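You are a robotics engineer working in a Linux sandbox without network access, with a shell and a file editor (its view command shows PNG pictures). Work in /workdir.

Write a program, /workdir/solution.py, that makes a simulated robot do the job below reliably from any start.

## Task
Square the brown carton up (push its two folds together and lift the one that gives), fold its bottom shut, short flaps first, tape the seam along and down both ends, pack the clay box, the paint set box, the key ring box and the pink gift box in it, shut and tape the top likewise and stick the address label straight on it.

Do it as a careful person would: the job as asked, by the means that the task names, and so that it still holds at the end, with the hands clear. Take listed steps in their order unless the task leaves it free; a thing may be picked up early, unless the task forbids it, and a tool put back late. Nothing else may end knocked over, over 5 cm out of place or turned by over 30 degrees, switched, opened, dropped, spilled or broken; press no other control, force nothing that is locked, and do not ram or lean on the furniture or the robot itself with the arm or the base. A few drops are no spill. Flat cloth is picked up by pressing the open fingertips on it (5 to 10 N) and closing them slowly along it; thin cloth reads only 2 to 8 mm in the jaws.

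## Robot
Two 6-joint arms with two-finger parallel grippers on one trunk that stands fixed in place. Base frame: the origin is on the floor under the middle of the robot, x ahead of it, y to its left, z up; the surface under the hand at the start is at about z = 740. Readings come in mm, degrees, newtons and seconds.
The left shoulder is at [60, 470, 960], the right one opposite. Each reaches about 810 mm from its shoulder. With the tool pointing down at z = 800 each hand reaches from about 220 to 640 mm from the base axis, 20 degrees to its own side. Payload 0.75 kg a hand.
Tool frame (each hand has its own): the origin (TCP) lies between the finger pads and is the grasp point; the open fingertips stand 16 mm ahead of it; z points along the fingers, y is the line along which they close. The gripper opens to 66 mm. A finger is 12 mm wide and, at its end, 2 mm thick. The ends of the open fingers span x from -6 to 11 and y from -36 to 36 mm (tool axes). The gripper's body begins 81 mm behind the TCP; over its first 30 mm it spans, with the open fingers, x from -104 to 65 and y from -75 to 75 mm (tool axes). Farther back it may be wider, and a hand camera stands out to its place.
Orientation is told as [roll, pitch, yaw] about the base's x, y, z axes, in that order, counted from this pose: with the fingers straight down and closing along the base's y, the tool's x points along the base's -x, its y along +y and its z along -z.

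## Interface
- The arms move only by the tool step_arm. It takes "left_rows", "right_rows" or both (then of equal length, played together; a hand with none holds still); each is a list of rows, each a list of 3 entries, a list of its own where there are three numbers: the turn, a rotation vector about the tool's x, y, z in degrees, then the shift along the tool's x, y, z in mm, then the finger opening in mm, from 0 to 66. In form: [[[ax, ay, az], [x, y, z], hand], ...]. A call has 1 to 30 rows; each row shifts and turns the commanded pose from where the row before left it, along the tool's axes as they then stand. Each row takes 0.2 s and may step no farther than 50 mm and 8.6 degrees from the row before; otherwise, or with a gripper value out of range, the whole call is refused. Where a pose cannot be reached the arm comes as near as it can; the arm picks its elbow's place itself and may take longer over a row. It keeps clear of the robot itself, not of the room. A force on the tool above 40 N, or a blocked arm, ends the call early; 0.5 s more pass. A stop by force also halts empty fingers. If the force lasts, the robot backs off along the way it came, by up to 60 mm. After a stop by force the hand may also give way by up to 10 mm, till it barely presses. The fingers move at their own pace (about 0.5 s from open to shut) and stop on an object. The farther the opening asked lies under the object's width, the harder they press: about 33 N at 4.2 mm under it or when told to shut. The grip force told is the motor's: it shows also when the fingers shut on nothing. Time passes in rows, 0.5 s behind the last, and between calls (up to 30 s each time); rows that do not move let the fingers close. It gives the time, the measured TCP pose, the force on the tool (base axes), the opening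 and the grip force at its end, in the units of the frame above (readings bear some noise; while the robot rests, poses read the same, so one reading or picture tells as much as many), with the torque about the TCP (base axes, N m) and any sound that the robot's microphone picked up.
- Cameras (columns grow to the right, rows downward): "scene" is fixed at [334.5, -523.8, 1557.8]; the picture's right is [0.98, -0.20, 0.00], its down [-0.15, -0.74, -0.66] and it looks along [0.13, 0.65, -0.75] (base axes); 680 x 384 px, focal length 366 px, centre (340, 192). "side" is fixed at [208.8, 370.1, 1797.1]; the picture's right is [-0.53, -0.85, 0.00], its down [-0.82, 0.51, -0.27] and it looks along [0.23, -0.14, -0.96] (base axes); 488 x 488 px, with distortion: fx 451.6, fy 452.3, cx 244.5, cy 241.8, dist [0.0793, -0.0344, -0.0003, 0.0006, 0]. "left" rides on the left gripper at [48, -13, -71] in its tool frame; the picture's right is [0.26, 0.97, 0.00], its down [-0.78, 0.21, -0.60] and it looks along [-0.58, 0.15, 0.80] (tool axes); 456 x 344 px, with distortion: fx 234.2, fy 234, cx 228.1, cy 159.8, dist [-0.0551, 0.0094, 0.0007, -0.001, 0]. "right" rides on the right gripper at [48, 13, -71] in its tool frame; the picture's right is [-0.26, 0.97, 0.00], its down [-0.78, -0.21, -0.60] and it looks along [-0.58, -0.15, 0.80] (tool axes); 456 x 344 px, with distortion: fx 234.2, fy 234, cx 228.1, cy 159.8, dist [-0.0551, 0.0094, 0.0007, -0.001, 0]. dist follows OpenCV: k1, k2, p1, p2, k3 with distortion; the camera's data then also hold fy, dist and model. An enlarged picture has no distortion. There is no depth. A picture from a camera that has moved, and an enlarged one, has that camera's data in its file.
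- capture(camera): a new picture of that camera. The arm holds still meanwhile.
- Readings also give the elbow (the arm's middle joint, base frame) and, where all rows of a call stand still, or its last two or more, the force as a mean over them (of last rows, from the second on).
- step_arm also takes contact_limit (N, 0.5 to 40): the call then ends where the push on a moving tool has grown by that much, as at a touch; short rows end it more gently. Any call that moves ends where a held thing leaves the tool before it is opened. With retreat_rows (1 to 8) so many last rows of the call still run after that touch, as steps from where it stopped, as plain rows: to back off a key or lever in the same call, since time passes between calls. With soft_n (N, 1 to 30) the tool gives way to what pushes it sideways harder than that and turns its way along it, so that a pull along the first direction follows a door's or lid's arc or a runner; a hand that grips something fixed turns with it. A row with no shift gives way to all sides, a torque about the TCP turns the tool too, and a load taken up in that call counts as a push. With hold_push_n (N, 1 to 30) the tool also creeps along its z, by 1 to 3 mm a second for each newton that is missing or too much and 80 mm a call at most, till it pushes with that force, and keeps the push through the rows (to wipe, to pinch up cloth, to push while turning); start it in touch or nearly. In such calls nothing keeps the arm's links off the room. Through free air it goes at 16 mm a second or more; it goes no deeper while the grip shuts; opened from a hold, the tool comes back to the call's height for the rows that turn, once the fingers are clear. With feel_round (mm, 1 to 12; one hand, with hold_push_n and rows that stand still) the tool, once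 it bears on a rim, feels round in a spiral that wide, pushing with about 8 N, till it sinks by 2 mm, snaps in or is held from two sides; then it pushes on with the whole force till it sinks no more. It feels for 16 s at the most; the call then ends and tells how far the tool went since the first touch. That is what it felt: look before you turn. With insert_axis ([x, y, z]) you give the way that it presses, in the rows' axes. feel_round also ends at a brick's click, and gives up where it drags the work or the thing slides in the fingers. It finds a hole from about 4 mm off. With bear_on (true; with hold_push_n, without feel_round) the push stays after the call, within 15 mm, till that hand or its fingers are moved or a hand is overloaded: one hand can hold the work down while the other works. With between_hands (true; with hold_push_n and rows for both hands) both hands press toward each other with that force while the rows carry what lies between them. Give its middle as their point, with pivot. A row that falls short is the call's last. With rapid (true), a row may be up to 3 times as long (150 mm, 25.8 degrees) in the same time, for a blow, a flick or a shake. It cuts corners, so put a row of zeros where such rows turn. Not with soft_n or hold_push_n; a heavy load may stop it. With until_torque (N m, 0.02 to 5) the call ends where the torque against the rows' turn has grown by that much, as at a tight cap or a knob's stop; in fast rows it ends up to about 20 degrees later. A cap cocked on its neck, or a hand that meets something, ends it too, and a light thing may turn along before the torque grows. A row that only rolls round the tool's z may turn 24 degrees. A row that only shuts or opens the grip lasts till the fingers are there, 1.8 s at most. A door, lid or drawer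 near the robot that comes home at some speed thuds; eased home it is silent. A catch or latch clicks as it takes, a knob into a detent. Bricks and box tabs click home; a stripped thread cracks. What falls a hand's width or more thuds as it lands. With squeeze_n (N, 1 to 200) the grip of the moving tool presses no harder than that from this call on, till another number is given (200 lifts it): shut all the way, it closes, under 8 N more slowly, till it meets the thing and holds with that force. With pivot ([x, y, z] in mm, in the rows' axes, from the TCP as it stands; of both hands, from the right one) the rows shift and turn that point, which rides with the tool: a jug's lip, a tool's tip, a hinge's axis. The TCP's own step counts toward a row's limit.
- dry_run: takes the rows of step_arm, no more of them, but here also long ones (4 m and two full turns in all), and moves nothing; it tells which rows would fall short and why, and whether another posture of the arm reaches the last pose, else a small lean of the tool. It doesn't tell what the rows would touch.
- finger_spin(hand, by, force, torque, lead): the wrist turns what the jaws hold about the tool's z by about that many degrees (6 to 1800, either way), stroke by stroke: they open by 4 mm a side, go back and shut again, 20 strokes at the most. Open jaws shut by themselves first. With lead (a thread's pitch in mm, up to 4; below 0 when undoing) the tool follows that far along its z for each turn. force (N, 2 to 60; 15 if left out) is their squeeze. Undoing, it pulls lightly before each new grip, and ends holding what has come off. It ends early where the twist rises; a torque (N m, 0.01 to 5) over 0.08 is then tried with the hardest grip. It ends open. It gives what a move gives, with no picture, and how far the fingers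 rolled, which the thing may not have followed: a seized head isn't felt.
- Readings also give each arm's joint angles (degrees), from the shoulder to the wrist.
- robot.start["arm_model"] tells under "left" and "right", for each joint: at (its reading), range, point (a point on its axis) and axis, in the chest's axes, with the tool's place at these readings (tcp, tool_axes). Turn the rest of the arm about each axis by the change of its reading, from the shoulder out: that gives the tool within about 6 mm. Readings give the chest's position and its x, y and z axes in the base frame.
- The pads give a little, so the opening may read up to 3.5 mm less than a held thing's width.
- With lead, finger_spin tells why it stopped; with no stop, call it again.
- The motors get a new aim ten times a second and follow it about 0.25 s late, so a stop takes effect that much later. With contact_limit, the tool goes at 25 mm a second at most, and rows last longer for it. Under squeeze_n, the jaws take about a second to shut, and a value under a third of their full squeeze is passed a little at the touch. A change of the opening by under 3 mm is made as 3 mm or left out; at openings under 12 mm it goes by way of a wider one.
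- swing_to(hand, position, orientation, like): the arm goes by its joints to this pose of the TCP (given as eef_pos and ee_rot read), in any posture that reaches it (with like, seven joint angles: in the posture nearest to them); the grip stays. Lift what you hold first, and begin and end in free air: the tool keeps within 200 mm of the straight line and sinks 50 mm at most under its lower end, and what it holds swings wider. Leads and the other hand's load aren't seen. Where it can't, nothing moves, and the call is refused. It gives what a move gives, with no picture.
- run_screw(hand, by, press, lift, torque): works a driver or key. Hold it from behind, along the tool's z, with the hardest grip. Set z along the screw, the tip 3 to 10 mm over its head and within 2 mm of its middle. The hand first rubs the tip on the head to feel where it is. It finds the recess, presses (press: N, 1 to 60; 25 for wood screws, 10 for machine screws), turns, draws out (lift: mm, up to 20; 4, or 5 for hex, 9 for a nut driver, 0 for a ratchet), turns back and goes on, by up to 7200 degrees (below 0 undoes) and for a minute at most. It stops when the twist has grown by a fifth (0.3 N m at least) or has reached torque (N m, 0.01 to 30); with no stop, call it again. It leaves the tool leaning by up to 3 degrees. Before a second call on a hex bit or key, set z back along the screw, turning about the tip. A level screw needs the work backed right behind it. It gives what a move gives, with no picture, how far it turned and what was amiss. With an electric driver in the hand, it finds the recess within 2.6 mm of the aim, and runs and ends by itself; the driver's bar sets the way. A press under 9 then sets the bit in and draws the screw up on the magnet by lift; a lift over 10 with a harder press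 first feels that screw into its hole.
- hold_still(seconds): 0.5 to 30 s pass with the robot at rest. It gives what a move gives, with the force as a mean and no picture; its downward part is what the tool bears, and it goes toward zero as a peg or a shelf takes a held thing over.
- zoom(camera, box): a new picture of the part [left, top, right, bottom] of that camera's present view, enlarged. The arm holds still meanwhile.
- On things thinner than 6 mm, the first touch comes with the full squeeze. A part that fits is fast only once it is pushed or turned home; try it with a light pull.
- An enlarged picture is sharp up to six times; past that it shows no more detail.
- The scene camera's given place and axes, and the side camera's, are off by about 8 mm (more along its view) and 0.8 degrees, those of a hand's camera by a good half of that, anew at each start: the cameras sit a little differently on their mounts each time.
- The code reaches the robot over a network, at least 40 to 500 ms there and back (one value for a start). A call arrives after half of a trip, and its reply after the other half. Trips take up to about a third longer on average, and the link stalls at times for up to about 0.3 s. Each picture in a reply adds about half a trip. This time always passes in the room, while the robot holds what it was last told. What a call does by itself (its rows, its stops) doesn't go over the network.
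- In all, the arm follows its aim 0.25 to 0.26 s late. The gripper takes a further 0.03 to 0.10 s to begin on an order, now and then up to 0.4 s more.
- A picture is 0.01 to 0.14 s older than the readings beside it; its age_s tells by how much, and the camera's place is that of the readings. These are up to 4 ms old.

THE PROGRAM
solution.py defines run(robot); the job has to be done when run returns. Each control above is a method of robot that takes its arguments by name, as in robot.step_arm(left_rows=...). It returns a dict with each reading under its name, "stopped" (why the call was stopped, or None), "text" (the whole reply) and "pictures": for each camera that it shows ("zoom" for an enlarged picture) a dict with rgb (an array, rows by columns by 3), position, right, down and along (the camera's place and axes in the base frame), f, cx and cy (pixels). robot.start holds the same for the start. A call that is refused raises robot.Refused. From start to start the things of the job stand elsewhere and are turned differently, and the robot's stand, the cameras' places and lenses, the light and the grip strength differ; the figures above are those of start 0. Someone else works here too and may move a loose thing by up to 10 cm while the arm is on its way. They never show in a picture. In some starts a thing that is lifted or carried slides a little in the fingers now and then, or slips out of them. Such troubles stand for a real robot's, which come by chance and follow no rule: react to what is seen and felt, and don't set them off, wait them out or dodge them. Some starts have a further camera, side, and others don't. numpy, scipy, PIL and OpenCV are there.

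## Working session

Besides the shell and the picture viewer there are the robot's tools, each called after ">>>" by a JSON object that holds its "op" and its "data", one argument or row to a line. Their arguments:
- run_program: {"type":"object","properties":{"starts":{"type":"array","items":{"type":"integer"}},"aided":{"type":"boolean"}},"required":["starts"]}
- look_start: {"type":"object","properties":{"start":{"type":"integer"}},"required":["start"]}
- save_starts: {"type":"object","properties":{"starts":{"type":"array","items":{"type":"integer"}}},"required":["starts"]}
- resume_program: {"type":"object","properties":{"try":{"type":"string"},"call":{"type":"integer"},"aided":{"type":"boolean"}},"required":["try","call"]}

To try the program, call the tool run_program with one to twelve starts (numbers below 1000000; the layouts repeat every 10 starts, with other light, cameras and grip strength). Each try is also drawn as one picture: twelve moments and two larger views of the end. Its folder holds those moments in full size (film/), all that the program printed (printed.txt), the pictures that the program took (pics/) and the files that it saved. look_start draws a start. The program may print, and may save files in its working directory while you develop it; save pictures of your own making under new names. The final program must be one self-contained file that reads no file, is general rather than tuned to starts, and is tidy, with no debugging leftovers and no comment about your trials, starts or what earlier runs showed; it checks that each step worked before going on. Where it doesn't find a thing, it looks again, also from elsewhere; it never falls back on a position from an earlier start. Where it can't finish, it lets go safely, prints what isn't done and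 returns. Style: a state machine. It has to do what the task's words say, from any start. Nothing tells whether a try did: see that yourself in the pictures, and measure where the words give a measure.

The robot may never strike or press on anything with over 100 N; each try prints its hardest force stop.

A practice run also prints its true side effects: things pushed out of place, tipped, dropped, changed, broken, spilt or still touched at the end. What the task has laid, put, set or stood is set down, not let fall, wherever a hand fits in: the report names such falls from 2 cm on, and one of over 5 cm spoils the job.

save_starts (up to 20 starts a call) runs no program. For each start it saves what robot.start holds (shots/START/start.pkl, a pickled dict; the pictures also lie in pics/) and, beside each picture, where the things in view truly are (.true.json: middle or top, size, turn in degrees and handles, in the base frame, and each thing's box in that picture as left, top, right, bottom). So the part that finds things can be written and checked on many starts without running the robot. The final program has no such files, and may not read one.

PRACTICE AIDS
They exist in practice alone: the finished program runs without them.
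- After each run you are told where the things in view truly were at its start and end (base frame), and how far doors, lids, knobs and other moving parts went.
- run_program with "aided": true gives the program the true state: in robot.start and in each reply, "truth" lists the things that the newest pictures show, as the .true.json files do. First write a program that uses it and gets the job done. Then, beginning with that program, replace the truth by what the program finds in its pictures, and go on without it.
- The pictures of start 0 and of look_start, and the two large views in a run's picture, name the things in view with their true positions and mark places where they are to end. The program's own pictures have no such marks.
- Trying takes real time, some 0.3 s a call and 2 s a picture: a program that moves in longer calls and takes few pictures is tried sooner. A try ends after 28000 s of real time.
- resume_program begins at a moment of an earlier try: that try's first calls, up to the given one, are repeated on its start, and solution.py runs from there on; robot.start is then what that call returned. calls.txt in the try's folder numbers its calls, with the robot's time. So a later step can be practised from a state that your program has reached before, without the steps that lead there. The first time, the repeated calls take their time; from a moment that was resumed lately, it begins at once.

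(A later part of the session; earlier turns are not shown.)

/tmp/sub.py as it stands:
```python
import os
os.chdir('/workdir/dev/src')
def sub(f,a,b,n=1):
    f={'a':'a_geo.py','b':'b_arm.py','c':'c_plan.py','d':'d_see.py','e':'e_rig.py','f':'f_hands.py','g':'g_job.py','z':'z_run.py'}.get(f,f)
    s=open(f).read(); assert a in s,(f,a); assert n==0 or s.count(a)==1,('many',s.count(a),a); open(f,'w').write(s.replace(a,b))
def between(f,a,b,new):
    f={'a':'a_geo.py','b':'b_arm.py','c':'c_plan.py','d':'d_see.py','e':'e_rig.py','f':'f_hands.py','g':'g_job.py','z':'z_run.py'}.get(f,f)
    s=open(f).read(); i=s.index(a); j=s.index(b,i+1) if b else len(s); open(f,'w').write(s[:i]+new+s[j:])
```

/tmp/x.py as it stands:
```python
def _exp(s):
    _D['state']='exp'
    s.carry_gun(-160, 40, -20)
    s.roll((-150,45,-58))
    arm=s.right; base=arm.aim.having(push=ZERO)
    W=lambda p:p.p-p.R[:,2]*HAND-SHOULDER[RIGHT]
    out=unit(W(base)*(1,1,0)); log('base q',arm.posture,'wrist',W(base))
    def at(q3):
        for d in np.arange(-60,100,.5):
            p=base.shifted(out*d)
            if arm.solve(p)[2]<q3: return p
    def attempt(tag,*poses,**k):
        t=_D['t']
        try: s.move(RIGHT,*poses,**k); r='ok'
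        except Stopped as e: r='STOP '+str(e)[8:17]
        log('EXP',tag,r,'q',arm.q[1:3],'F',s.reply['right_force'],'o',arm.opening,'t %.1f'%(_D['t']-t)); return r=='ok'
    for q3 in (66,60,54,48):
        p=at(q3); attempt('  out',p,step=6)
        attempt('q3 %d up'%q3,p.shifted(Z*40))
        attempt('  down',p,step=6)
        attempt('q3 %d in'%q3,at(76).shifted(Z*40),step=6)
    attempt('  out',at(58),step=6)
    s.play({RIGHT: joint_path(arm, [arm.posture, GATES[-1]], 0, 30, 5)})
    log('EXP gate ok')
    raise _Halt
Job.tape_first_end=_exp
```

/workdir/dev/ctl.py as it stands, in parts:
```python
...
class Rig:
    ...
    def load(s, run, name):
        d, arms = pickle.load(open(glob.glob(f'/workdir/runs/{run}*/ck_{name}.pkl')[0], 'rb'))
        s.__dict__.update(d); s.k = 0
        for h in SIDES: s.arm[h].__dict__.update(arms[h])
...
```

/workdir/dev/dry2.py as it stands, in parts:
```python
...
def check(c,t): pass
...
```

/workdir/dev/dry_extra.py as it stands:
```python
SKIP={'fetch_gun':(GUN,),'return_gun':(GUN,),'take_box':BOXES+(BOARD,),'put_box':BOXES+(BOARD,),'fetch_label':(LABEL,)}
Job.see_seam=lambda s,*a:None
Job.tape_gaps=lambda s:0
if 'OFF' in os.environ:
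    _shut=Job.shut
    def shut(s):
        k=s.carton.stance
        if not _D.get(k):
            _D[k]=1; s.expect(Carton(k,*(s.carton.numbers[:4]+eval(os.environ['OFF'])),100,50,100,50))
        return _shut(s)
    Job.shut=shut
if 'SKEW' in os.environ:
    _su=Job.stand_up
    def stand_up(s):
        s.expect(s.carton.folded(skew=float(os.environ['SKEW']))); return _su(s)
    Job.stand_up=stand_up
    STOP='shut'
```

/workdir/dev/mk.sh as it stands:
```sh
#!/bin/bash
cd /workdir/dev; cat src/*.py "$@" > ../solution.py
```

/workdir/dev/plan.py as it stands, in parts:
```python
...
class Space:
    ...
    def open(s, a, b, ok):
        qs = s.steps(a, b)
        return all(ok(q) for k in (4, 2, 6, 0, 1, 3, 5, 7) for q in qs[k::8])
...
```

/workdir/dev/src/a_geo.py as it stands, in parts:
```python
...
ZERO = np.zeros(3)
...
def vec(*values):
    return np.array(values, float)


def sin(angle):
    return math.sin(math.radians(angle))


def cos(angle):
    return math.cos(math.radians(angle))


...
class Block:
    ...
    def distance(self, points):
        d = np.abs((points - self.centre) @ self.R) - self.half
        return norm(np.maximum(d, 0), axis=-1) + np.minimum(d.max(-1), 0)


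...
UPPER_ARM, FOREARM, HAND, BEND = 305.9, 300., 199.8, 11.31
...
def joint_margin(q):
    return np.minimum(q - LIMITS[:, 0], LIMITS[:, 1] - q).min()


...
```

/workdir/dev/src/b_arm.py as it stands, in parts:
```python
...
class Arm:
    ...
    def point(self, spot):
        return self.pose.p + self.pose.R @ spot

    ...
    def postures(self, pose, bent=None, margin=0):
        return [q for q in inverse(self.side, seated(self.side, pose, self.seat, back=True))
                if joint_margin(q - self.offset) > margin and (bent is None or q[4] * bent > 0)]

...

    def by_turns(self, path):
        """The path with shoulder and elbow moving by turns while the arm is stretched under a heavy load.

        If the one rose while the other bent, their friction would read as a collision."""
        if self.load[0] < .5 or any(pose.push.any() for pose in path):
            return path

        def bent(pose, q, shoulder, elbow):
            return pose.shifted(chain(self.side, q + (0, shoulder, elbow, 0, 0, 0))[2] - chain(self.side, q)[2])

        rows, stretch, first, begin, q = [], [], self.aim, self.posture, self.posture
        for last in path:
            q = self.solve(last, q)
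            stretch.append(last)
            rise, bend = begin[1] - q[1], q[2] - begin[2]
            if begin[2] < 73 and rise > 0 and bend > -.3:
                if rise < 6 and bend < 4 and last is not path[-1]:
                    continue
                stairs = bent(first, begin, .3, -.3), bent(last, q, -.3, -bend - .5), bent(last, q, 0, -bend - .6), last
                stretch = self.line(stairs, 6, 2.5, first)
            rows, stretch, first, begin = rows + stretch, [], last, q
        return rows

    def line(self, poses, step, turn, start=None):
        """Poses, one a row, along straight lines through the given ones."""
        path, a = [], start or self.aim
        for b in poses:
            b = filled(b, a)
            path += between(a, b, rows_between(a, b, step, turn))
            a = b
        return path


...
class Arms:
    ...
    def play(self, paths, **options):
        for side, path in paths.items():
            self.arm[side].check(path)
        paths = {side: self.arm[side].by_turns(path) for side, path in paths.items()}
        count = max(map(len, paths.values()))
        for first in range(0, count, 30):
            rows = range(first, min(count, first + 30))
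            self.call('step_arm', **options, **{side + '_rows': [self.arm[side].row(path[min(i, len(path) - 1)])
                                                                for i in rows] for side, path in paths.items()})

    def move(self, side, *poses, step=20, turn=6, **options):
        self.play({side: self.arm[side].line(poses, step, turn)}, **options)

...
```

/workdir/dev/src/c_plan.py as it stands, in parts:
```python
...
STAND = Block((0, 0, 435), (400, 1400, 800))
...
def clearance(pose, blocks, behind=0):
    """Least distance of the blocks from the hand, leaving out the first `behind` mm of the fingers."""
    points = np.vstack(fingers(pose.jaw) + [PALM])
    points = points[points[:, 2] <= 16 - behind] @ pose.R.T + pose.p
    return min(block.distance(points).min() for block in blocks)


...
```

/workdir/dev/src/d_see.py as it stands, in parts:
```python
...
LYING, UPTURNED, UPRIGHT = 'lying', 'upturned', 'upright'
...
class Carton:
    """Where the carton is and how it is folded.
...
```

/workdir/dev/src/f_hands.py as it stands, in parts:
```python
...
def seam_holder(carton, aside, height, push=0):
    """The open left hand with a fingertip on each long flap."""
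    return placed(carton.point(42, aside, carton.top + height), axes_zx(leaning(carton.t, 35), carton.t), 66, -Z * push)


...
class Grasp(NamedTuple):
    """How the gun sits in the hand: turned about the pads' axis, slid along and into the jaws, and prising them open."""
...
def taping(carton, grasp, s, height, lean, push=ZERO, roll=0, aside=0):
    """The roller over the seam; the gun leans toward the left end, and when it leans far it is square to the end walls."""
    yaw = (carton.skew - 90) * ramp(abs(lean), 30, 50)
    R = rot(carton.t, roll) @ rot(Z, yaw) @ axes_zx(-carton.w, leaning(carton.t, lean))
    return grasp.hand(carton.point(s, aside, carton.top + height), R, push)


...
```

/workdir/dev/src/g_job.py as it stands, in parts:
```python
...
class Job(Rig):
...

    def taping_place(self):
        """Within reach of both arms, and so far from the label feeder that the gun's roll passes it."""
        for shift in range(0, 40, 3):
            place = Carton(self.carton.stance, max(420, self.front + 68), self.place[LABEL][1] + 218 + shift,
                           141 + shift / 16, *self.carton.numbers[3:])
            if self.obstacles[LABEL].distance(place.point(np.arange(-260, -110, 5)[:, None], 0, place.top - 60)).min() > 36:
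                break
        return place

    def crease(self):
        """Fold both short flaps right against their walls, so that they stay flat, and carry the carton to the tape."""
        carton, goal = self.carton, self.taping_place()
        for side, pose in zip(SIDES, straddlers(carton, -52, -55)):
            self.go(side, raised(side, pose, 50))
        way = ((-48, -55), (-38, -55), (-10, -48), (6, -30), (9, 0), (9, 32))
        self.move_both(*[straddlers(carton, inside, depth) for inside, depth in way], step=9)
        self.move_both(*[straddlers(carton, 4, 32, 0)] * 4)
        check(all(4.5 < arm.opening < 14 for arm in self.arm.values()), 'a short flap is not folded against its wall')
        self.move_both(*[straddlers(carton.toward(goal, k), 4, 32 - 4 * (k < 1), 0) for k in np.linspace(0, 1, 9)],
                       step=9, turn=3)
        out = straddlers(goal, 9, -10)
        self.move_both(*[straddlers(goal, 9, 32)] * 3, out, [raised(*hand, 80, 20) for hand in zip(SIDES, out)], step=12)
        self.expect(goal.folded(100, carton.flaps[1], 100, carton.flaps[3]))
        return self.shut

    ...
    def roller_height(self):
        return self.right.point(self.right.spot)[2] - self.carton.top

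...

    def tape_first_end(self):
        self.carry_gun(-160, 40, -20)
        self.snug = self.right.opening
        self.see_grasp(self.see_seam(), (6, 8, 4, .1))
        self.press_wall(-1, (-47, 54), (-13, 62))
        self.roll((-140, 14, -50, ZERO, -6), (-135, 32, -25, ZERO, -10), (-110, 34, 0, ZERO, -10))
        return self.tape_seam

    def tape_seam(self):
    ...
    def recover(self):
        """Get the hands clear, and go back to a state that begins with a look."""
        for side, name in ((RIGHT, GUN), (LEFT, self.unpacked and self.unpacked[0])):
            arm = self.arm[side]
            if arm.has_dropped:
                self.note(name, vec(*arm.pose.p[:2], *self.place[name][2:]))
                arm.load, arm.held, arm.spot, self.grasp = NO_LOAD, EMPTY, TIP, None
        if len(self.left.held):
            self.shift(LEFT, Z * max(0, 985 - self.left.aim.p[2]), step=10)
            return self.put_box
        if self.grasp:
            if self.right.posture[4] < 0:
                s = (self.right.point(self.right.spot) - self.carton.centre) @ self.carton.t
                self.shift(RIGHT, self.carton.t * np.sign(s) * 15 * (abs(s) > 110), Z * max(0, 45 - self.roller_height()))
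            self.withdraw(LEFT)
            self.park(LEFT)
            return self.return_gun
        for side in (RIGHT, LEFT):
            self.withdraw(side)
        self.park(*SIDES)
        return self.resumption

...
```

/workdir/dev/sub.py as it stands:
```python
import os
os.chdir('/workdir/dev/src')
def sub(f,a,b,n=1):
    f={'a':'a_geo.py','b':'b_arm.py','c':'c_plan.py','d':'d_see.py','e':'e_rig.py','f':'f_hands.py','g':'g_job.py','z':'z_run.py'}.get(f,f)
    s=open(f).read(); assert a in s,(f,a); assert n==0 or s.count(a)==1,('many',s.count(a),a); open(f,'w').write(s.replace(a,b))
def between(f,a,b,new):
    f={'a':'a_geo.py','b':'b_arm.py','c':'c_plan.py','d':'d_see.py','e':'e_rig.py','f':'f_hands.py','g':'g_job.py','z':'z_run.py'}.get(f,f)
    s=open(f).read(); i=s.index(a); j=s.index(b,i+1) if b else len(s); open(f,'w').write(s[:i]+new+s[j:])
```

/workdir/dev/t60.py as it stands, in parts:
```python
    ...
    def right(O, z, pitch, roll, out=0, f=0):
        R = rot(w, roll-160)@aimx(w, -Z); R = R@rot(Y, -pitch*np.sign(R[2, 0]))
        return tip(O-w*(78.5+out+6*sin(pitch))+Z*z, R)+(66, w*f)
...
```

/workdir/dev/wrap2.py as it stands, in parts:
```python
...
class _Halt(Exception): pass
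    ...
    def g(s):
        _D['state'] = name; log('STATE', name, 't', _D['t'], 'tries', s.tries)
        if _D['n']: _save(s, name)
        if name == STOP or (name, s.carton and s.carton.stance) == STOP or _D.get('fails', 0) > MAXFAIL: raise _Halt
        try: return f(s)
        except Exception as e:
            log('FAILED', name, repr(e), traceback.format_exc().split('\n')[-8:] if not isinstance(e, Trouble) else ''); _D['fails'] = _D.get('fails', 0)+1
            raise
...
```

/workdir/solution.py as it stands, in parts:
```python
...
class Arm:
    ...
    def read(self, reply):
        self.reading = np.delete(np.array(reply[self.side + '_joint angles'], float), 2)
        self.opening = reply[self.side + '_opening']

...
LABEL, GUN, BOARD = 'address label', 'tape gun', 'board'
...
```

```bash
cd /workdir/runs; grep -E 'EXP|base q|resumed|Error|Trace|!!' 119_start85/log.txt | cut -c1-150
```

```text
421 resumed /workdir/runs/116_start85/ck_421_tape_first_end_816.5.pkl
423 base q [  9.5  50.5  64.5 -75.3 -53.9 120. ] wrist [537.7  90.4  16.8]
424 EXP   out ok q [50.2 65.6] F [9.4, 0.9, -4.7] o 21.8 t 2.0
425 !! step_arm Stopped stopped in row 2 (right hand): the force on the tool passed its limit at 40 N (the readings are from after the stop); the comm
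425 EXP q3 66 up STOP in row 2  q [50.1 64.9] F [-1.6, 0.3, -1.7] o 21.8 t 0.0
426 EXP   down ok q [50.4 66.1] F [2.9, 0.6, -0.6] o 21.8 t 3.6
428 EXP q3 66 in ok q [42.2 74.8] F [6.5, 1.7, -3.7] o 21.8 t 7.4
429 EXP   out ok q [53.  61.2] F [-17.1, -2.2, -1.1] o 21.8 t 2.6
430 EXP q3 60 up ok q [52.9 59.9] F [25.1, 4.0, -23.6] o 21.8 t 1.0
431 EXP   down ok q [53.5 59.8] F [1.8, 0.5, 0.5] o 21.8 t 2.0
432 !! step_arm Stopped stopped in row 8 (right hand): the force on the tool passed its limit at 40 N (the readings are from after the stop); the comm
432 EXP q3 60 in STOP in row 8  q [53.6 60.1] F [-3.9, -0.6, -2.4] o 21.8 t 0.0
433 EXP   out ok q [56.2 54.2] F [-18.6, -2.2, -1.1] o 21.8 t 3.5
434 EXP q3 54 up ok q [56.2 52.8] F [23.6, 3.1, -20.9] o 21.8 t 1.0
435 EXP   down ok q [56.3 53.7] F [-2.6, -0.7, 0.1] o 21.8 t 2.0
436 !! step_arm Stopped stopped in row 17 (right hand): the force on the tool passed its limit at 40 N (the readings are from after the stop); the com
436 EXP q3 54 in STOP in row 17 q [56.3 57.6] F [-3.3, 0.3, -2.2] o 21.8 t 0.0
437 EXP   out ok q [59.1 48.5] F [-19.1, -3.6, -0.1] o 21.8 t 6.0
438 !! step_arm Stopped stopped in row 2 (right hand): the force on the tool passed its limit at 40 N (the readings are from after the stop); the comm
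438 EXP q3 48 up STOP in row 2  q [59.1 47.5] F [6.0, 0.6, -3.1] o 21.8 t 0.0
439 EXP   down ok q [59.4 48.2] F [3.6, 0.6, -1.5] o 21.8 t 3.5
440 !! step_arm Stopped stopped in row 11 (right hand): the force on the tool passed its limit at 40 N (the readings are from after the stop); the com
440 EXP q3 48 in STOP in row 11 q [59.4 48.2] F [-12.1, -1.4, -1.2] o 21.8 t 0.0
441 !! step_arm Stopped stopped in row 21 (right hand): the force on the tool passed its limit at 40 N (the readings are from after the stop); the com
441 EXP   out STOP in row 21 q [59.8 51.3] F [-0.6, -0.4, -1.9] o 21.8 t 0.0
442 !! step_arm Stopped stopped in row 8 (right hand): the force on the tool passed its limit at 40 N (the readings are from after the stop); the comm
444 !! step_arm Stopped stopped in row 2 (right hand): the force on the tool passed its limit at 40 N (the readings are from after the stop); the comm
450 !! step_arm Stopped stopped in row 4 (right hand): the force on the tool passed its limit at 40 N (the readings are from after the stop); the comm
455 !! step_arm Stopped stopped in row 6 (right hand): the force on the tool passed its limit at 40 N (the readings are from after the stop); the comm
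```

```bash
cd /workdir/runs; grep -v -E 'EXP' 119_start85/log.txt | cut -c1-130 | head -40; grep -E 'L[0-9]+ r' 118_start85/log.txt | cut -c1-100 | sed -n '4,12p;20,32p'
```

```text
421 resumed /workdir/runs/116_start85/ck_421_tape_first_end_816.5.pkl
422   L0 r e[ 0.4 -0.5  1.5] o21.8 F[-12  -3  -3] q[ 85 -39]
423   L0 r e[-0.4  1.2  5. ] o21.8 F[-16  -2  -1] q[ 64 -54]
423       roller s -149 w 0 z 49 aim [-150.   45.  -58.] push 0.0 F 0.2 give 0.0 dq [ 0.1 -0.4  0.4] o 21.8  
423 base q [  9.5  50.5  64.5 -75.3 -53.9 120. ] wrist [537.7  90.4  16.8]
424   L0 r e[ 0.2  1.2 -4. ] o21.8 F[ 9  1 -5] q[ 66 -54]
425 !! step_arm Stopped stopped in row 2 (right hand): the force on the tool passed its limit at 40 N (the readings are from after
425   L0 r e[0. 0. 0.] o21.8 F[-2  0 -2] q[ 65 -53]
426   L0 r e[-0.2 -0.4 -9.7] o21.8 F[ 3  1 -1] q[ 66 -54]
428   L0 r e[  0.5  -0.6 -16.4] o21.8 F[ 6  2 -4] q[ 75 -54]
429   L0 r e[ -2.3  -1.  -10.6] o21.8 F[-17  -2  -1] q[ 61 -53]
430   L0 r e[ -0.5  -0.9 -51.2] o21.8 F[ 25   4 -24] q[ 60 -52]
431   L0 r e[-0.3  0.1 -7.9] o21.8 F[2 0 0] q[ 60 -53]
432 !! step_arm Stopped stopped in row 8 (right hand): the force on the tool passed its limit at 40 N (the readings are from after
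432   L0 r e[0. 0. 0.] o21.8 F[-4 -1 -2] q[ 60 -52]
433   L0 r e[-1.2 -0.2 -7.5] o21.8 F[-19  -2  -1] q[ 54 -53]
434   L0 r e[  1.1  -0.3 -46.9] o21.8 F[ 24   3 -21] q[ 53 -52]
435   L0 r e[-0.7  0.2 -6.5] o21.8 F[-3 -1  0] q[ 54 -53]
436 !! step_arm Stopped stopped in row 17 (right hand): the force on the tool passed its limit at 40 N (the readings are from afte
436   L0 r e[0. 0. 0.] o21.8 F[-3  0 -2] q[ 58 -53]
437   L0 r e[-1.3 -0.3 -8.3] o21.8 F[-19  -4   0] q[ 49 -52]
438 !! step_arm Stopped stopped in row 2 (right hand): the force on the tool passed its limit at 40 N (the readings are from after
438   L0 r e[0. 0. 0.] o21.8 F[ 6  1 -3] q[ 48 -51]
439   L0 r e[-0.7 -0.2 -9.6] o21.8 F[ 4  1 -2] q[ 48 -52]
440 !! step_arm Stopped stopped in row 11 (right hand): the force on the tool passed its limit at 40 N (the readings are from afte
440   L0 r e[0. 0. 0.] o21.8 F[-12  -1  -1] q[ 48 -52]
441 !! step_arm Stopped stopped in row 21 (right hand): the force on the tool passed its limit at 40 N (the readings are from afte
441   L0 r e[0. 0. 0.] o21.8 F[-1  0 -2] q[ 51 -52]
442 !! step_arm Stopped stopped in row 8 (right hand): the force on the tool passed its limit at 40 N (the readings are from after
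442   L0 r e[0. 0. 0.] o21.8 F[ 4  1 -2] q[ 53 -50]
442 STATE recover t 858.3 tries 0
443   L1967 r e[ -0.4  -2.5 -52.9] o21.8 F[ 29   4 -24] q[ 46 -50]
444 !! step_arm Stopped stopped in row 2 (right hand): the force on the tool passed its limit at 40 N (the readings are from after
444   L1968 l e[0. 0. 0.] o66.0 F[-2  2  1] q[94 25]
444 FAILED recover Stopped('stopped in row 2 (right hand): the force on the tool passed its limit at 40 N (the readings are from a
444 STATE recover t 869.5 tries 1
445   L1967 r e[ -0.4  -2.7 -43.7] o21.8 F[ 24   3 -20] q[ 38 -52]
446   L1968 l e[ 0.1 -0.1  1. ] o66.0 F[-2  2  2] q[94 25]
447   L1968 l e[-0.2 -1.3  1.3] o66.0 F[ 1 -2 -4] q[93 27]
449 STATE return_gun t 878.5 tries 0
425   L0 r e[-1.8  0.5 -2.2] o21.8 F[ 6  2 -4] q[ 73 -55]
426   L0 r e[-1.3 -1.1 -1.7] o21.8 F[ 5  1 -3] q[ 75 -55]
427   L0 r e[-1.  -0.   2.2] o21.8 F[-15  -1  -1] q[ 72 -55]
428   L0 r e[ 1.  -0.6 -4.9] o21.8 F[ 18   3 -12] q[ 77 -55]
429   L0 r e[-0.3 -0.7  3.9] o21.8 F[-15  -2  -1] q[ 72 -55]
430   L0 r e[ 0.2 -1.2 -3.3] o21.8 F[ 17   2 -10] q[ 77 -55]
431   L0 r e[ 0.6 -1.2  3.6] o21.8 F[-14  -2  -1] q[ 72 -55]
432   L0 r e[ 1.  -0.8 -3.9] o21.8 F[ 18   2 -11] q[ 77 -55]
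433   L0 r e[-0.5 -0.1  3.3] o21.8 F[-14  -2  -1] q[ 72 -55]
441   L0 r e[-1.6  0.4  3.2] o21.8 F[-16  -3  -1] q[ 66 -54]
442   L0 r e[0. 0. 0.] o21.8 F[-14  -2  -1] q[ 70 -54]
443   L0 r e[ 1.4 -0.1 -4.2] o21.8 F[-18  -4  -2] q[ 59 -53]
444   L0 r e[0. 0. 0.] o21.8 F[-6 -1 -1] q[ 63 -53]
445   L0 r e[ 0.4 -0.4 -8.1] o21.8 F[-19  -3  -1] q[ 54 -53]
446   L0 r e[0. 0. 0.] o21.8 F[-9 -2 -1] q[ 57 -53]
447   L0 r e[0. 0. 0.] o21.8 F[-14  -2   0] q[ 58 -53]
448   L0 r e[ -0.7   0.1 -29. ] o21.8 F[ 19   2 -11] q[ 62 -54]
449   L0 r e[0. 0. 0.] o21.8 F[ 0 -1 -2] q[ 62 -54]
450   L0 r e[0. 0. 0.] o21.8 F[ 4  1 -3] q[ 62 -54]
451   L0 r e[ -0.4   0.1 -13. ] o21.8 F[ 6  1 -2] q[ 66 -55]
452   L0 r e[ -1.1   0.1 -13.1] o21.8 F[ 7  2 -3] q[ 70 -55]
453   L0 r e[  0.8   0.2 -11.9] o21.8 F[ 4  1 -2] q[ 73 -55]
```

View /workdir/runs/119_start85/film.png

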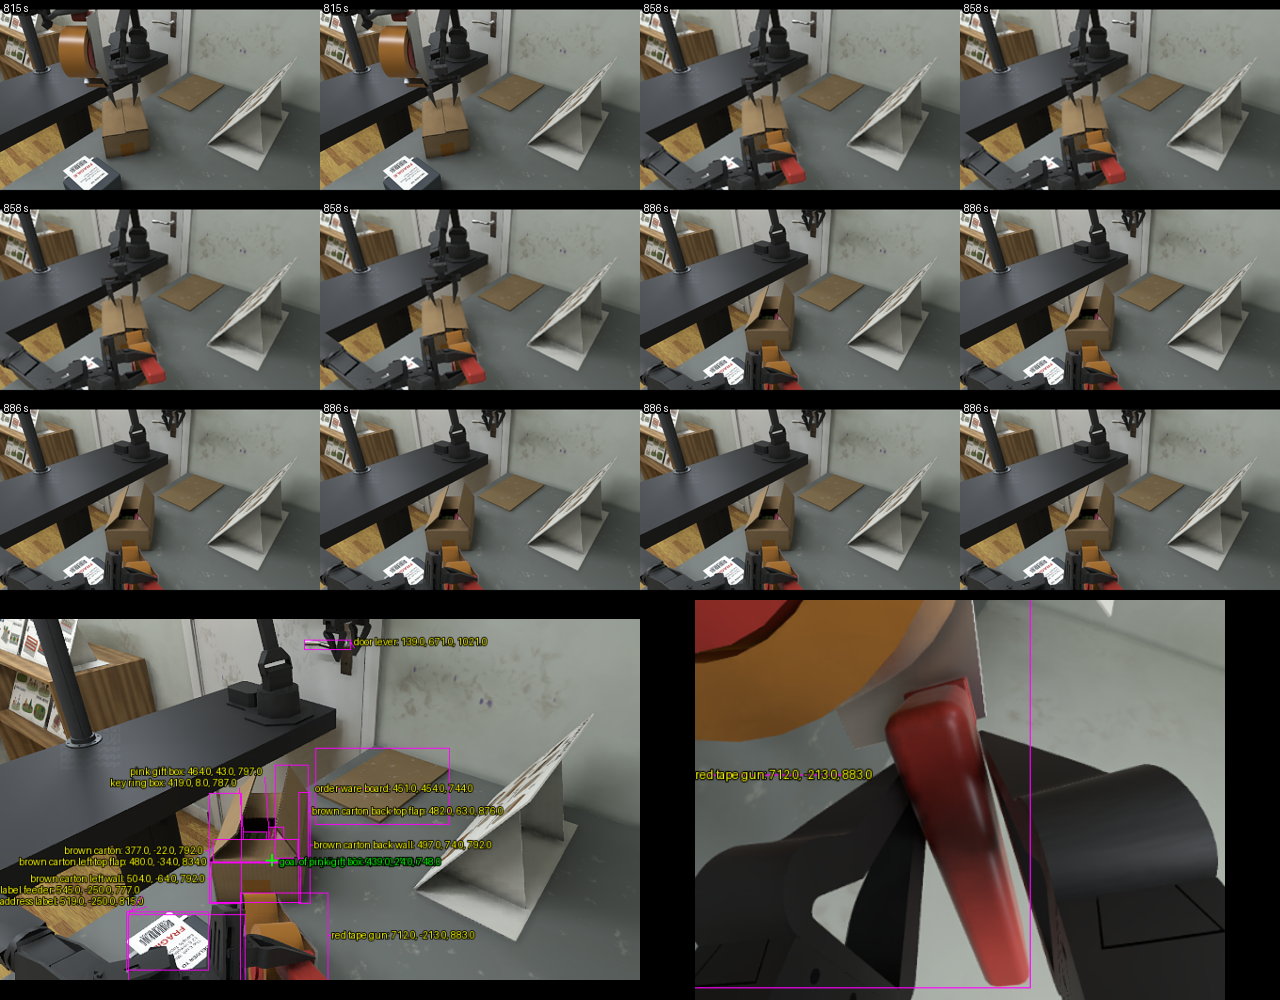

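```bash
cd /workdir/dev; sed -n 1,60p src/c_plan.py; ./mk.sh wrap.py wrap2.py; for s in 0 5; do python3 dry2.py $s v 2>&1 | grep -E 'tape_|calls|Not|ended' | cut -c1-330; done; grep -h 'STATE tape_last_end' -A60 ../runs/116_start80/log.txt | tail -48 | grep -E ' L[0-9]+ r' | cut -c1-80 | awk 'NR%4==1'
```

```text
# ---------------------------------------------------------------------------------------------------- planning

TABLE = 740.
STAND = Block((0, 0, 435), (400, 1400, 800))
ROOM = [Block((1000, 0, TABLE - 40), (1600, 1600, 80)), STAND,
        Block((755, 350, 873), (230, 420, 270)), Block((500, 780, 1000), (2000, 260, 2000))]


def lattice(low, high, step=14):
    """Points on the edges of a block."""
    ticks = [np.linspace(a, b, int((b - a) / step) + 2) for a, b in zip(low, high)]
    points = np.stack(np.meshgrid(*ticks), -1).reshape(-1, 3)
    return points[((points == low) | (points == high)).sum(1) >= 2]


FINGER = np.array([(x, y, 16 - length) for length in (0, 8, 16, 26, 36, 48, 61, 74, 88) for k in [min(1, length / 62)]
                   for x in np.linspace(-6 - 20 * k, 6 + 28 * k, 3) for y in (0, 2 + 27 * k)])
PALM = np.vstack([lattice((-30, -76, -100), (22, 76, -72)), lattice((-104, -27, -135), (-30, 27, -88)),
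                  lattice((38, -25, -87), (62, 25, -61)), lattice((-35, -35, -225), (38, 35, -100), 22)])


def fingers(jaw):
    return [(FINGER + Y * jaw / 2) * vec(1, sign, 1) for sign in (1, -1)]


def clearance(pose, blocks, behind=0):
    """Least distance of the blocks from the hand, leaving out the first `behind` mm of the fingers."""
    points = np.vstack(fingers(pose.jaw) + [PALM])
    points = points[points[:, 2] <= 16 - behind] @ pose.R.T + pose.p
    return min(block.distance(points).min() for block in blocks)


def arm_balls(side, q, jaw, held):
    """Centres and radii of balls that wrap an arm and what it holds, and its wrist."""
    _, elbow, wrist, R = chain(side, q)
    hand = [(2 * k, sign * (jaw / 2 + 1 + 4.2 * k), 12 - 19 * k, 7 + 7.5 * k)
            for sign in (-1, 1) for k in (0, .5, 1, 1.7, 2.4, 3.2)]
    hand += [(-4, y, -88, 29) for y in (-56, -28, 0, 28, 56)] + [(0, 0, z, 44) for z in (-125, -165, -205)]
    hand += [(-80, 0, -112, 36), (-48, 0, -108, 33), (50, -10, -74, 22), (50, 10, -74, 22)]
    hand = np.vstack([hand, held])
    links = np.vstack([np.linspace(wrist, elbow, 8)[1:], np.linspace(elbow, SHOULDER[side], 7)[1:-1]])
    centres = np.vstack([(hand[:, :3] + Z * HAND) @ R.T + wrist, links])
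    return centres, np.append(hand[:, 3], np.full(len(links), 42.)), wrist


class Space:
    """The joint space of one arm among blocks and the other arm."""

    def __init__(self, arm, other, blocks, jaw):
        self.arm, self.jaw = arm, jaw
        self.other = arm_balls(other.side, other.posture, other.jaw, other.held)
        self.centres, self.turns, self.halves = (np.array([getattr(b, k) for b in blocks])
                                                 for k in ('centre', 'R', 'half'))

    def room(self, q):
        """The least distance from all things, and the least slack to the limits of the arm."""
        centres, radii, wrist = arm_balls(self.arm.side, q, self.jaw, self.arm.held)
        slack = min(joint_margin(q - self.arm.offset) - 2, q[2] - 20, 170 - q[2], abs(q[4]) - 12,
                    max(wrist[0] - STAND_EDGE - 10, wrist[2] - WRIST_FLOOR - 8) / 2)
        d = np.abs((centres - self.centres[:, None]) @ self.turns) - self.halves[:, None]
ended in press_label
  tape_first_end right q3 76 @1714 [ 673 -233  896]; q5 18 @1711 [ 550 -194 1192]; joint 17 @1714 [ 664 -221  884]; room 27 address label@1714 [ 654 -224  886]; other 118 @1715 [ 512 -146 1070];
  tape_seam right q3 71 @1733 [ 207  165 1074]; q5 14 @1728 [ 414  -23 1119]; joint 34 @1733 [ 196  153 1000]; room 93 room0@1733 [ 196  153 1000]; other -4 @1733 [ 267  103 1101]; wrist 1013 @1733 [ 196  153 1000];
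  tape_seam left q3 56 @1731 [453   8 956]; q5 24 @1727 [349  69 896]; joint 22 @1732 [436 -13 859]; room 76 room0@1724 [314  54 890]; other -11 @1731 [436 -13 938]; wrist 1054 @1724 [314  54 890];
  tape_last_end right q3 69 @1737 [ 190  181 1004]; q5 31 @1741 [ 288   44 1163]; joint 22 @1737 [176 169 923]; room 10 room0@1737 [198 150 919]; other 33 @1737 [ 205  166 1067]; wrist 930 @1737 [195 154 920];
  tape_last_end left q3 52 @1739 [436 -13 982]; q5 57 @1739 [436 -13 859]; joint 22 @1739 [436 -13 859]; room 124 room1@1739 [436 -13 859]; other 56 @1739 [436 -13 932];
0 calls 369 cpu 8
ended in press_label
  tape_first_end right q3 68 @1715 [ 683 -198  895]; q5 18 @1711 [ 550 -194 1192]; joint 14 @1714 [ 672 -184  884]; room 16 address label@1714 [ 667 -180  884]; other 118 @1715 [ 516 -146 1143];
  tape_seam right q3 71 @1733 [ 211  165 1074]; q5 14 @1728 [ 413  -20 1119]; joint 31 @1733 [ 194  173 1000]; room 93 room0@1733 [ 194  173 1000]; other -4 @1733 [ 271  103 1101]; wrist 1013 @1733 [ 194  173 1000];
  tape_seam left q3 54 @1731 [456   8 956]; q5 22 @1727 [366 103 899]; joint 26 @1732 [439  14 859]; room 76 room0@1724 [315  78 890]; other -11 @1731 [440 -13 938]; wrist 1054 @1724 [315  78 890];
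  tape_last_end right q3 69 @1737 [ 194  181 1004]; q5 31 @1741 [ 291   44 1163]; joint 19 @1737 [174 189 923]; room 10 room0@1737 [196 173 919]; other 33 @1737 [ 209  166 1067]; wrist 930 @1737 [193 174 920];
  tape_last_end left q3 50 @1739 [440 -13 982]; q5 55 @1739 [439  14 859]; joint 26 @1739 [439  14 859]; room 124 room1@1739 [439  14 859]; other 55 @1739 [440 -13 932];
5 calls 374 cpu 8
471   L1672 r e[ 2.6 -1.7 -3.6] o21.8 F[ -2  15 -13] q[ 87 -55]
475   L1680 r e[ 1.5 -1.1  3.3] o21.8 F[ -1 -11   1] q[ 86 -55]
479   L1672 r e[ 2.  -1.3 -2.8] o21.8 F[  0  15 -12] q[ 89 -55]
483   L1675 r e[ 1.7 -1.1  0.5] o21.8 F[-3 14 -8] q[ 87 -53]
487   L1675 r e[ 3.3 -2.2 -3. ] o22.6 F[ -3  15 -13] q[ 91 -55]
491   L1680 r e[ 0.6 -0.5  3.7] o23.7 F[  2 -11   1] q[ 90 -55]
497   L1724 r e[ 0.7 -2.8 -3.4] o21.8 F[  3   1 -10] q[105 -15]
```

```bash
cd /workdir/runs; cat > /tmp/ck.py <<'E'
import glob,pickle,sys,os,re
os.environ['DRY']='1'; os.makedirs('/tmp/dry',exist_ok=True); os.chdir('/tmp/dry')
exec(open('/workdir/solution.py').read())
def ck(f): return pickle.load(open(f,'rb'))[0]
E
cat > /tmp/a.py <<'E'
exec(open('/tmp/ck.py').read())
for d in sorted(glob.glob('/workdir/runs/11[16]_start*')):
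    out=[]
    for f in sorted(glob.glob(d+'/ck_*_tape_first_end_*'),key=lambda f:int(f.split('ck_')[1].split('_')[0])):
        c=ck(f); out.append('%s %s'%(c['carton'].stance[2:5],c['carton'].numbers[:4]))
    if out: print(d[-11:],*out,'front %.0f'%c['front'],c['place'][LABEL][:3])
E
python3 /tmp/a.py
```

```text
111_start60 tur [420.7 -33.5 139.7  88.7] rig [422.7 -29.5 140.7  93.7] front 310 [ 473.4 -251.4    0.4]
111_start61 tur [417.9 -39.  141.6  87.6] rig [424.  -34.5 139.6  92.9] front 303 [ 467.3 -250.8    0.3]
111_start62 tur [417.5 -39.5 140.9  88.1] rig [423.2 -37.  139.1  93.1] front 321 [ 482.6 -255.9   -6.3]
111_start63 tur [416.8 -45.7 143.7  86.4] rig [421.1 -41.8 141.2  93.1] front 327 [ 418.7 -261.1   -3.7]
111_start64 tur [417.8 -38.6 140.1  87.9] tur [417.3 -40.2 140.2  88. ] front 304 [ 469.  -253.9   -0.1]
111_start65 tur [416.8 -40.8 139.8  89. ] rig [420.7  -9.9 141.4  91.9] front 352 [ 517.8 -255.7   -0.5]
111_start66 tur [414.6 -33.1 139.   87.5] tur [415.9 -33.3 140.7  87.8] rig [422.5 -28.9 140.3  93.3] front 305 [ 468.5 -249.5    0.5]
111_start67 tur [418.1 -36.6 140.7  87.6] rig [426.2 -30.7 139.9  92.6] front 323 [ 444.3 -249.6   -0.6]
111_start69 tur [416.4 -33.5 141.3  88.6] front 306 [ 470.2 -249.     0.5]
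116_start80 tur [416.9 -34.2 139.4  88.9] rig [422.4 -31.1 139.1  94.1] front 307 [ 471.7 -251.4    0. ]
116_start81 tur [419.1 -36.3 141.2  87.9] rig [424.7 -33.9 139.8  92.9] front 302 [ 467.1 -250.7    0.1]
116_start82 tur [416.2 -41.3 141.3  88.2] rig [422.5 -34.1 140.2  93. ] front 319 [ 482.5 -255.4   -6.2]
116_start83 tur [415.6 -46.5 142.1  88.2] rig [420.2 -41.6 139.8  94.2] front 327 [ 420.8 -260.7   -3.6]
116_start84 tur [417.7 -37.1 140.3  88.4] rig [423.8 -38.5 140.1  93.1] front 302 [ 467.6 -253.5   -0.2]
116_start85 tur [418.5 -40.3 141.7  88.2] rig [426.5 -10.5 141.5  93.5] front 355 [ 519.8 -253.3    0. ]
116_start87 tur [415.4 -38.7 139.9  86.8] tur [415.4 -43.2 139.7  86.9] rig [423.2 -30.  139.4  92.9] front 322 [ 444.3 -251.9   -1.1]
116_start88 tur [420.  -31.7 141.4  87.1] tur [419.1 -34.5 141.5  87.1] rig [424.  -30.3 139.9  93. ] front 263 [ 425.7 -246.9    0.6]
116_start89 tur [417.7 -33.9 142.9  87.5] rig [423.4 -33.5 140.3  92.5] front 303 [ 467.7 -251.     0.3]
```

```bash
cd /workdir/runs; cat > /tmp/a.py <<'E'
exec(open('/tmp/ck.py').read())
for run in ('116_start80','116_start85','116_start83'):
  fs=sorted(glob.glob('/workdir/runs/'+run+'/ck_*_tape_first_end_*'),key=lambda f:int(f.split('ck_')[1].split('_')[0]))
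  c=ck(fs[-1]); arm=c['arm'][RIGHT]; feeder=c['obstacles'][LABEL]; g=Grasp(82,-2,-11); n=c['carton'].numbers
  print(run,n[:4],feeder.centre,feeder.half)
  for ds,dw,dh in ((0,0,0),(15,0,0),(25,0,0),(0,-8,0),(0,0,-3),(15,0,-2),(20,0,-3),(20,5,-5),(20,10,-7)):
    p=c['carton'].point(ds,dw,0); k=Carton(UPRIGHT,p[0],p[1],n[2]+dh,n[3])
    q=lambda *st:arm.postures(taping(k,g,*st),-1)[0]
    low=taping(k,g,-130,-47,-54,ZERO,0,-5); cyl=np.array([(84+55*cos(a),25+55*sin(a),z) for a in range(0,360,15) for z in (-25,25)])
    roll=min(feeder.distance(g.point(cyl)@P.R.T+P.p).min() for P in (low,taping(k,g,-143,-47,-54),taping(k,g,-140,-13,-62)))
    l2=taping(k,g,130,-47,62)
    print((ds,dw,dh),'first %.0f last %.0f/%.0f'%(q(-140,-9,-62)[2],q(140,-9,72)[2],q(190,45,42)[2]),'hand %.0f roll %.0f'%(clearance(low,[feeder]),roll),'stand %.0f'%clearance(l2,[STAND]),'wz %.0f'%(l2.p-l2.R[:,2]*HAND)[2],'leftwall x %.0f'%k.point(110,0,0)[0],'jm %.0f %.0f'%(joint_margin(arm.postures(low,-1)[0]),joint_margin(arm.postures(l2,-1)[0])))
E
python3 /tmp/a.py
```

```text
116_start80 [422.4 -31.1 139.1  94.1] [ 486.2 -251.3  776.7] [71.5 60.  36.7]
(0, 0, 0) first 69 last 81/79 hand 34 roll 8 stand 11 wz 931 leftwall x 339 jm 17 25
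(15, 0, 0) first 73 last 78/76 hand 26 roll 10 stand 11 wz 931 leftwall x 328 jm 18 24
(25, 0, 0) first 75 last 75/73 hand 23 roll 10 stand 11 wz 931 leftwall x 320 jm 19 23
(0, -8, 0) first 71 last 83/81 hand 30 roll 0 stand 11 wz 931 leftwall x 334 jm 18 26
(0, 0, -3) first 76 last 74/73 hand 25 roll -1 stand 11 wz 931 leftwall x 343 jm 20 23
(15, 0, -2) first 77 last 73/71 hand 22 roll 5 stand 11 wz 931 leftwall x 331 jm 20 22
(20, 0, -3) first 81 last 69/68 hand 21 roll -1 stand 11 wz 931 leftwall x 328 jm 22 20
(20, 5, -5) first 84 last 62/61 hand 21 roll -4 stand 11 wz 931 leftwall x 334 jm 23 18
(20, 10, -7) first 87 last 55/53 hand 20 roll -5 stand 11 wz 931 leftwall x 340 jm 24 15
116_start85 [426.5 -10.5 141.5  93.5] [ 534.3 -253.3  777.1] [71.5 60.  37.1]
(0, 0, 0) first 64 last 80/78 hand 19 roll 10 stand 11 wz 931 leftwall x 340 jm 14 25
(15, 0, 0) first 68 last 76/75 hand 19 roll 10 stand 11 wz 931 leftwall x 329 jm 16 24
(25, 0, 0) first 70 last 74/72 hand 19 roll 12 stand 11 wz 931 leftwall x 321 jm 17 23
(0, -8, 0) first 66 last 82/80 hand 19 roll 3 stand 11 wz 931 leftwall x 335 jm 16 26
(0, 0, -3) first 72 last 73/71 hand 19 roll -1 stand 11 wz 931 leftwall x 344 jm 18 22
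(15, 0, -2) first 73 last 71/70 hand 17 roll 1 stand 11 wz 931 leftwall x 331 jm 18 22
(20, 0, -3) first 77 last 68/66 hand 8 roll -0 stand 11 wz 931 leftwall x 328 jm 20 20
(20, 5, -5) first 80 last 60/59 hand 4 roll -3 stand 11 wz 931 leftwall x 334 jm 21 17
(20, 10, -7) first 84 last 52/51 hand 3 roll -5 stand 11 wz 931 leftwall x 340 jm 22 14
116_start83 [420.2 -41.6 139.8  94.2] [ 435.2 -261.6  778. ] [71.5 60.  38. ]
(0, 0, 0) first 70 last 87/85 hand 78 roll 48 stand 11 wz 931 leftwall x 336 jm 17 28
(15, 0, 0) first 74 last 84/82 hand 68 roll 43 stand 11 wz 931 leftwall x 325 jm 19 27
(25, 0, 0) first 76 last 81/79 hand 61 roll 43 stand 11 wz 931 leftwall x 317 jm 20 26
(0, -8, 0) first 72 last 89/87 hand 74 roll 41 stand 11 wz 931 leftwall x 331 jm 18 29
(0, 0, -3) first 77 last 81/79 hand 67 roll 38 stand 11 wz 931 leftwall x 340 jm 20 26
(15, 0, -2) first 79 last 79/78 hand 60 roll 36 stand 11 wz 931 leftwall x 327 jm 21 25
(20, 0, -3) first 82 last 76/74 hand 53 roll 32 stand 11 wz 931 leftwall x 325 jm 22 24
(20, 5, -5) first 85 last 70/68 hand 49 roll 30 stand 11 wz 931 leftwall x 331 jm 23 21
(20, 10, -7) first 88 last 63/62 hand 43 roll 28 stand 11 wz 931 leftwall x 337 jm 25 18
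```

```bash
cd /workdir/dev; python3 - <<'E'
exec(open('/workdir/dev/sub.py').read())
between('b','    def by_turns(self, path):','    def line(self, poses','')
sub('b','''        paths = {side: self.arm[side].by_turns(path) for side, path in paths.items()}
''','')
between('g','    def taping_place(self):','    def crease(self):','''    def taping_place(self):
        """Where the right arm stretches alike to both ends, so far from the label feeder that the gun's roll passes it."""
        along = vec(-12, 9) * (self.carton.stance == UPRIGHT)
        for shift in range(0, 40, 3):
            x, y = vec(max(420, self.front + 68), self.place[LABEL][1] + 218 + shift) + along
            place = Carton(self.carton.stance, x, y, 141 + shift / 16, *self.carton.numbers[3:])
            if self.obstacles[LABEL].distance(place.point(np.arange(-260, -110, 5)[:, None], 0, place.top - 60)).min() > 36:
                break
        return place

''')
sub('g','''        self.roll((-140, 14, -50, ZERO, -6), (-135, 32, -25, ZERO, -10), (-110, 34, 0, ZERO, -10))
        return self.tape_seam
''','''        while not self.rear_gun():
            self.move(LEFT, seam_holder(self.carton, 0, 2, 24), step=3)
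        return self.tape_seam
''')
sub('g','''    def tape_first_end(self):''','''    def rear_gun(self):
        """Bring the gun upright from the first end. So far out the arm can only just lift it, but each try draws it in."""
        elbow = self.right.q[2]
        try:
            self.roll((-140, 14, -50, ZERO, -6), step=3)
            self.roll((-135, 32, -25, ZERO, -10), (-110, 34, 0, ZERO, -10))
        except Stopped:
            check(self.right.q[2] > elbow + .5, 'the arm cannot lift the tape gun')
            return False
        return True

    def tape_first_end(self):''')
sub('g','''                s = (self.right.point(self.right.spot) - self.carton.centre) @ self.carton.t
                self.shift(RIGHT, self.carton.t * np.sign(s) * 15 * (abs(s) > 110), Z * max(0, 45 - self.roller_height()))
''','''                s = (self.right.point(self.right.spot) - self.carton.centre) @ self.carton.t
                if s < -115:
                    self.rear_gun()
                self.shift(RIGHT, self.carton.t * 15 * (s > 110), Z * max(0, 45 - self.roller_height()), step=5)
''')
E
./mk.sh wrap.py wrap2.py; for s in 0 5 8 3; do python3 dry2.py $s 2>&1 | grep -E 'crease|shut|tape_|label|calls|Not|ended' | cut -c1-230; done
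```

```text
ended in press_label
  tape_first_end right q5 18 @1699 [ 550 -194 1181];
  tape_seam right q5 14 @1717 [ 414  -23 1119]; other -4 @1722 [ 267  103 1101];
  tape_seam left other -11 @1720 [436 -13 938];
  fetch_label right room 0 tape gun@1879 [ 405 -266  822]; wrist 907 @1879 [ 410 -266  820];
  lay_label right room 3 room0@1912 [327 -24 866];
0 calls 371 cpu 8
ended in press_label
  crease right q3 43 @1497 [541 -58 910];
  tape_first_end right q5 18 @1699 [ 550 -194 1192];
  tape_seam right q5 14 @1717 [ 413  -20 1119]; other -4 @1722 [ 271  103 1101];
  tape_seam left other -11 @1720 [440 -13 938];
  fetch_label right room 0 tape gun@1879 [ 455 -266  822];
  lay_label right room 7 room0@1912 [331   0 866];
5 calls 371 cpu 8
ended in press_label
  square right room 6 address label@1418 [ 336 -142  769];
  tape_first_end right q5 18 @1699 [ 550 -194 1181];
  tape_seam right q5 14 @1717 [ 414  -23 1119]; other -4 @1722 [ 267  103 1101];
  tape_seam left other -11 @1720 [436 -13 938];
  fetch_label right room 0 room0@1877 [ 322 -266  845]; wrist 907 @1879 [ 360 -266  820];
  lay_label right room 3 room0@1912 [327 -24 866];
8 calls 371 cpu 7
ended in press_label
  square right room 9 address label@1418 [ 330 -116  761];
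  tape_first_end right q5 17 @1699 [ 549 -195 1192];
  tape_seam right q5 15 @1717 [ 398  -21 1119]; other -4 @1722 [ 267   93 1101];
  tape_seam left other -11 @1720 [436 -23 938];
  fetch_label right room 1 room0@1877 [ 321 -269  853]; wrist 907 @1879 [ 363 -272  820];
  lay_label right room 3 room0@1912 [327 -34 866];
3 calls 372 cpu 8
```

```bash
cd /workdir/dev; python3 - <<'E'
exec(open('/workdir/dev/sub.py').read())
between('g','    def taping_place(self):','    def crease(self):','''    def taping_place(self):
        """Where the right arm stretches alike to both ends, so far from the label feeder that the gun's roll passes it."""
        for shift in range(0, 40, 3):
            along = vec(-.8, .6) * (5 + shift / 2) * (self.carton.stance == UPRIGHT)
            x, y = vec(max(420, self.front + 68), self.place[LABEL][1] + 218 + shift) + along
            place = Carton(self.carton.stance, x, y, 141 + shift / 16, *self.carton.numbers[3:])
            if self.obstacles[LABEL].distance(place.point(np.arange(-260, -110, 5)[:, None], 0, place.top - 60)).min() > 36:
                break
        return place

''')
E
./mk.sh wrap.py wrap2.py; for s in 0 5; do python3 dry2.py $s 2>&1 | grep -E 'lay_label|calls|Not|ended' | cut -c1-230; grep expect /tmp/dry/log.txt | tail -1; done; echo "STOP='inspect_tape'" > /tmp/x.py; ./mk.sh wrap.py wrap2.py /tmp/x.py
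```

```text
ended in press_label
0 calls 371 cpu 8
355    expect upright [416. -29. 141.  90. 100.  90. 100.  90.]
ended in press_label
  lay_label right room 4 room0@1912 [328   2 866];
5 calls 371 cpu 7
355    expect upright [408.7   6.1 142.7  90.  100.   90.  100.   90. ]
```

>>> {"op": "resume_program", "data": {
  "try": "116_start85",
  "call": 421,
  "aided": true
}}

```text
start 85: the program ran to its end; ended at 976 s after 90 calls; force stops 0; side effects: none; picture: runs/120_start85/film.png
truly, at the start (base frame, mm): brown carton middle [480.0, 100.0, 742.0], turned -90.0 degrees; clay box middle [461.0, 574.0, 765.0], turned 0.0 degrees; brown carton inside top [435.0, 100.0, 818.0], turned -90.0 degrees; paint set box middle [458.0, 494.0, 763.0], turned -7.0 degrees; key ring box middle [454.0, 414.0, 761.0], turned 3.0 degrees; pink gift box middle [451.0, 334.0, 767.0], turned -10.0 degrees; address label middle [519.0, -250.0, 815.0], turned -90.0 degrees; brown carton back bottom flap middle [391.0, -50.0, 751.0], turned to 0.0 degrees (shut 90.0, open 0.0); brown carton front bottom flap middle [391.0, 100.0, 742.0], turned to 0.0 degrees (shut 90.0, open 0.0); brown carton left bottom flap middle [395.0, 135.0, 748.0], turned to 0.0 degrees (shut 90.0, open 0.0); brown carton right bottom flap middle [395.0, -85.0, 744.0], turned to -0.0 degrees (shut 90.0, open 0.0); brown carton back wall middle [480.0, -50.0, 751.0], turned to 178.0 degrees (shut 90.0, open 0.0); brown carton left wall middle [480.0, 135.0, 748.0], turned to 2.0 degrees (shut 90.0, open 0.0); order ware board middle [451.0, 454.0, 744.0], turned -3.0 degrees; brown carton back top flap middle [569.0, -50.0, 751.0], turned to 0.0 degrees (shut 90.0, open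 0.0); brown carton front top flap middle [569.0, 100.0, 742.0], turned to 0.0 degrees (shut 90.0, open 0.0)
truly, at the end (base frame, mm): brown carton middle [381.0, -73.0, 792.0], turned 141.0 degrees; address label middle [519.0, -250.0, 815.0], turned -90.0 degrees; red tape gun middle [503.0, -406.0, 769.0], turned -3.0 degrees; label feeder middle [545.0, -250.0, 777.0], turned -90.0 degrees; door lever middle [139.0, 671.0, 1021.0], turned to -0.0 degrees (shut 0.0, open 40.0); order ware board middle [451.0, 454.0, 744.0], turned -3.0 degrees; brown carton left wall middle [514.0, -80.0, 792.0], turned to 87.5 degrees (shut 90.0, open 0.0); brown carton left top flap middle [483.0, -58.0, 834.0], turned to 98.4 degrees (shut 90.0, open 0.0); brown carton front top flap middle [405.0, -43.0, 843.0], turned to 90.5 degrees (shut 90.0, open 0.0); orange t-shirt middle [744.0, -658.0, 772.0], its own corners (two of the hem, then the upper outer ends) [[740.0, -579.0, 741.0], [748.0, -651.0, 741.0], [646.0, -707.0, 741.0], [821.0, -603.0, 741.0]], the middle of its top edge [722.0, -742.0, 745.0], 21% lying open; brown carton back top flap middle [448.0, 22.0, 843.0], turned to 90.6 degrees (shut 90.0, open 0.0)
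truly, parts that move: brown carton back bottom flap turns from 90 (shut) to 0 (open) degrees: 0 at the start, 0 to 0 on the way, 0 at the end; brown carton front bottom flap turns from 90 (shut) to 0 (open) degrees: 0 at the start, 0 to 0 on the way, 0 at the end; brown carton left bottom flap turns from 90 (shut) to 0 (open) degrees: 0 at the start, 0 to 89.8 on the way, 89.7 at the end; brown carton right bottom flap turns from 90 (shut) to 0 (open) degrees: -0 at the start, -0 to -0 on the way, -0 at the end; brown carton back wall turns from 90 (shut) to 0 (open) degrees: 178 at the start, 92.5 to 178 on the way, 92.5 at the end; brown carton left wall turns from 90 (shut) to 0 (open) degrees: 2 at the start, 2 to 87.5 on the way, 87.5 at the end; brown carton back top flap turns from 90 (shut) to 0 (open) degrees: 0 at the start, 0 to 90.6 on the way, 90.6 at the end; brown carton front top flap turns from 90 (shut) to 0 (open) degrees: 0 at the start, 0 to 90.7 on the way, 90.5 at the end
ended in inspect_tape
```

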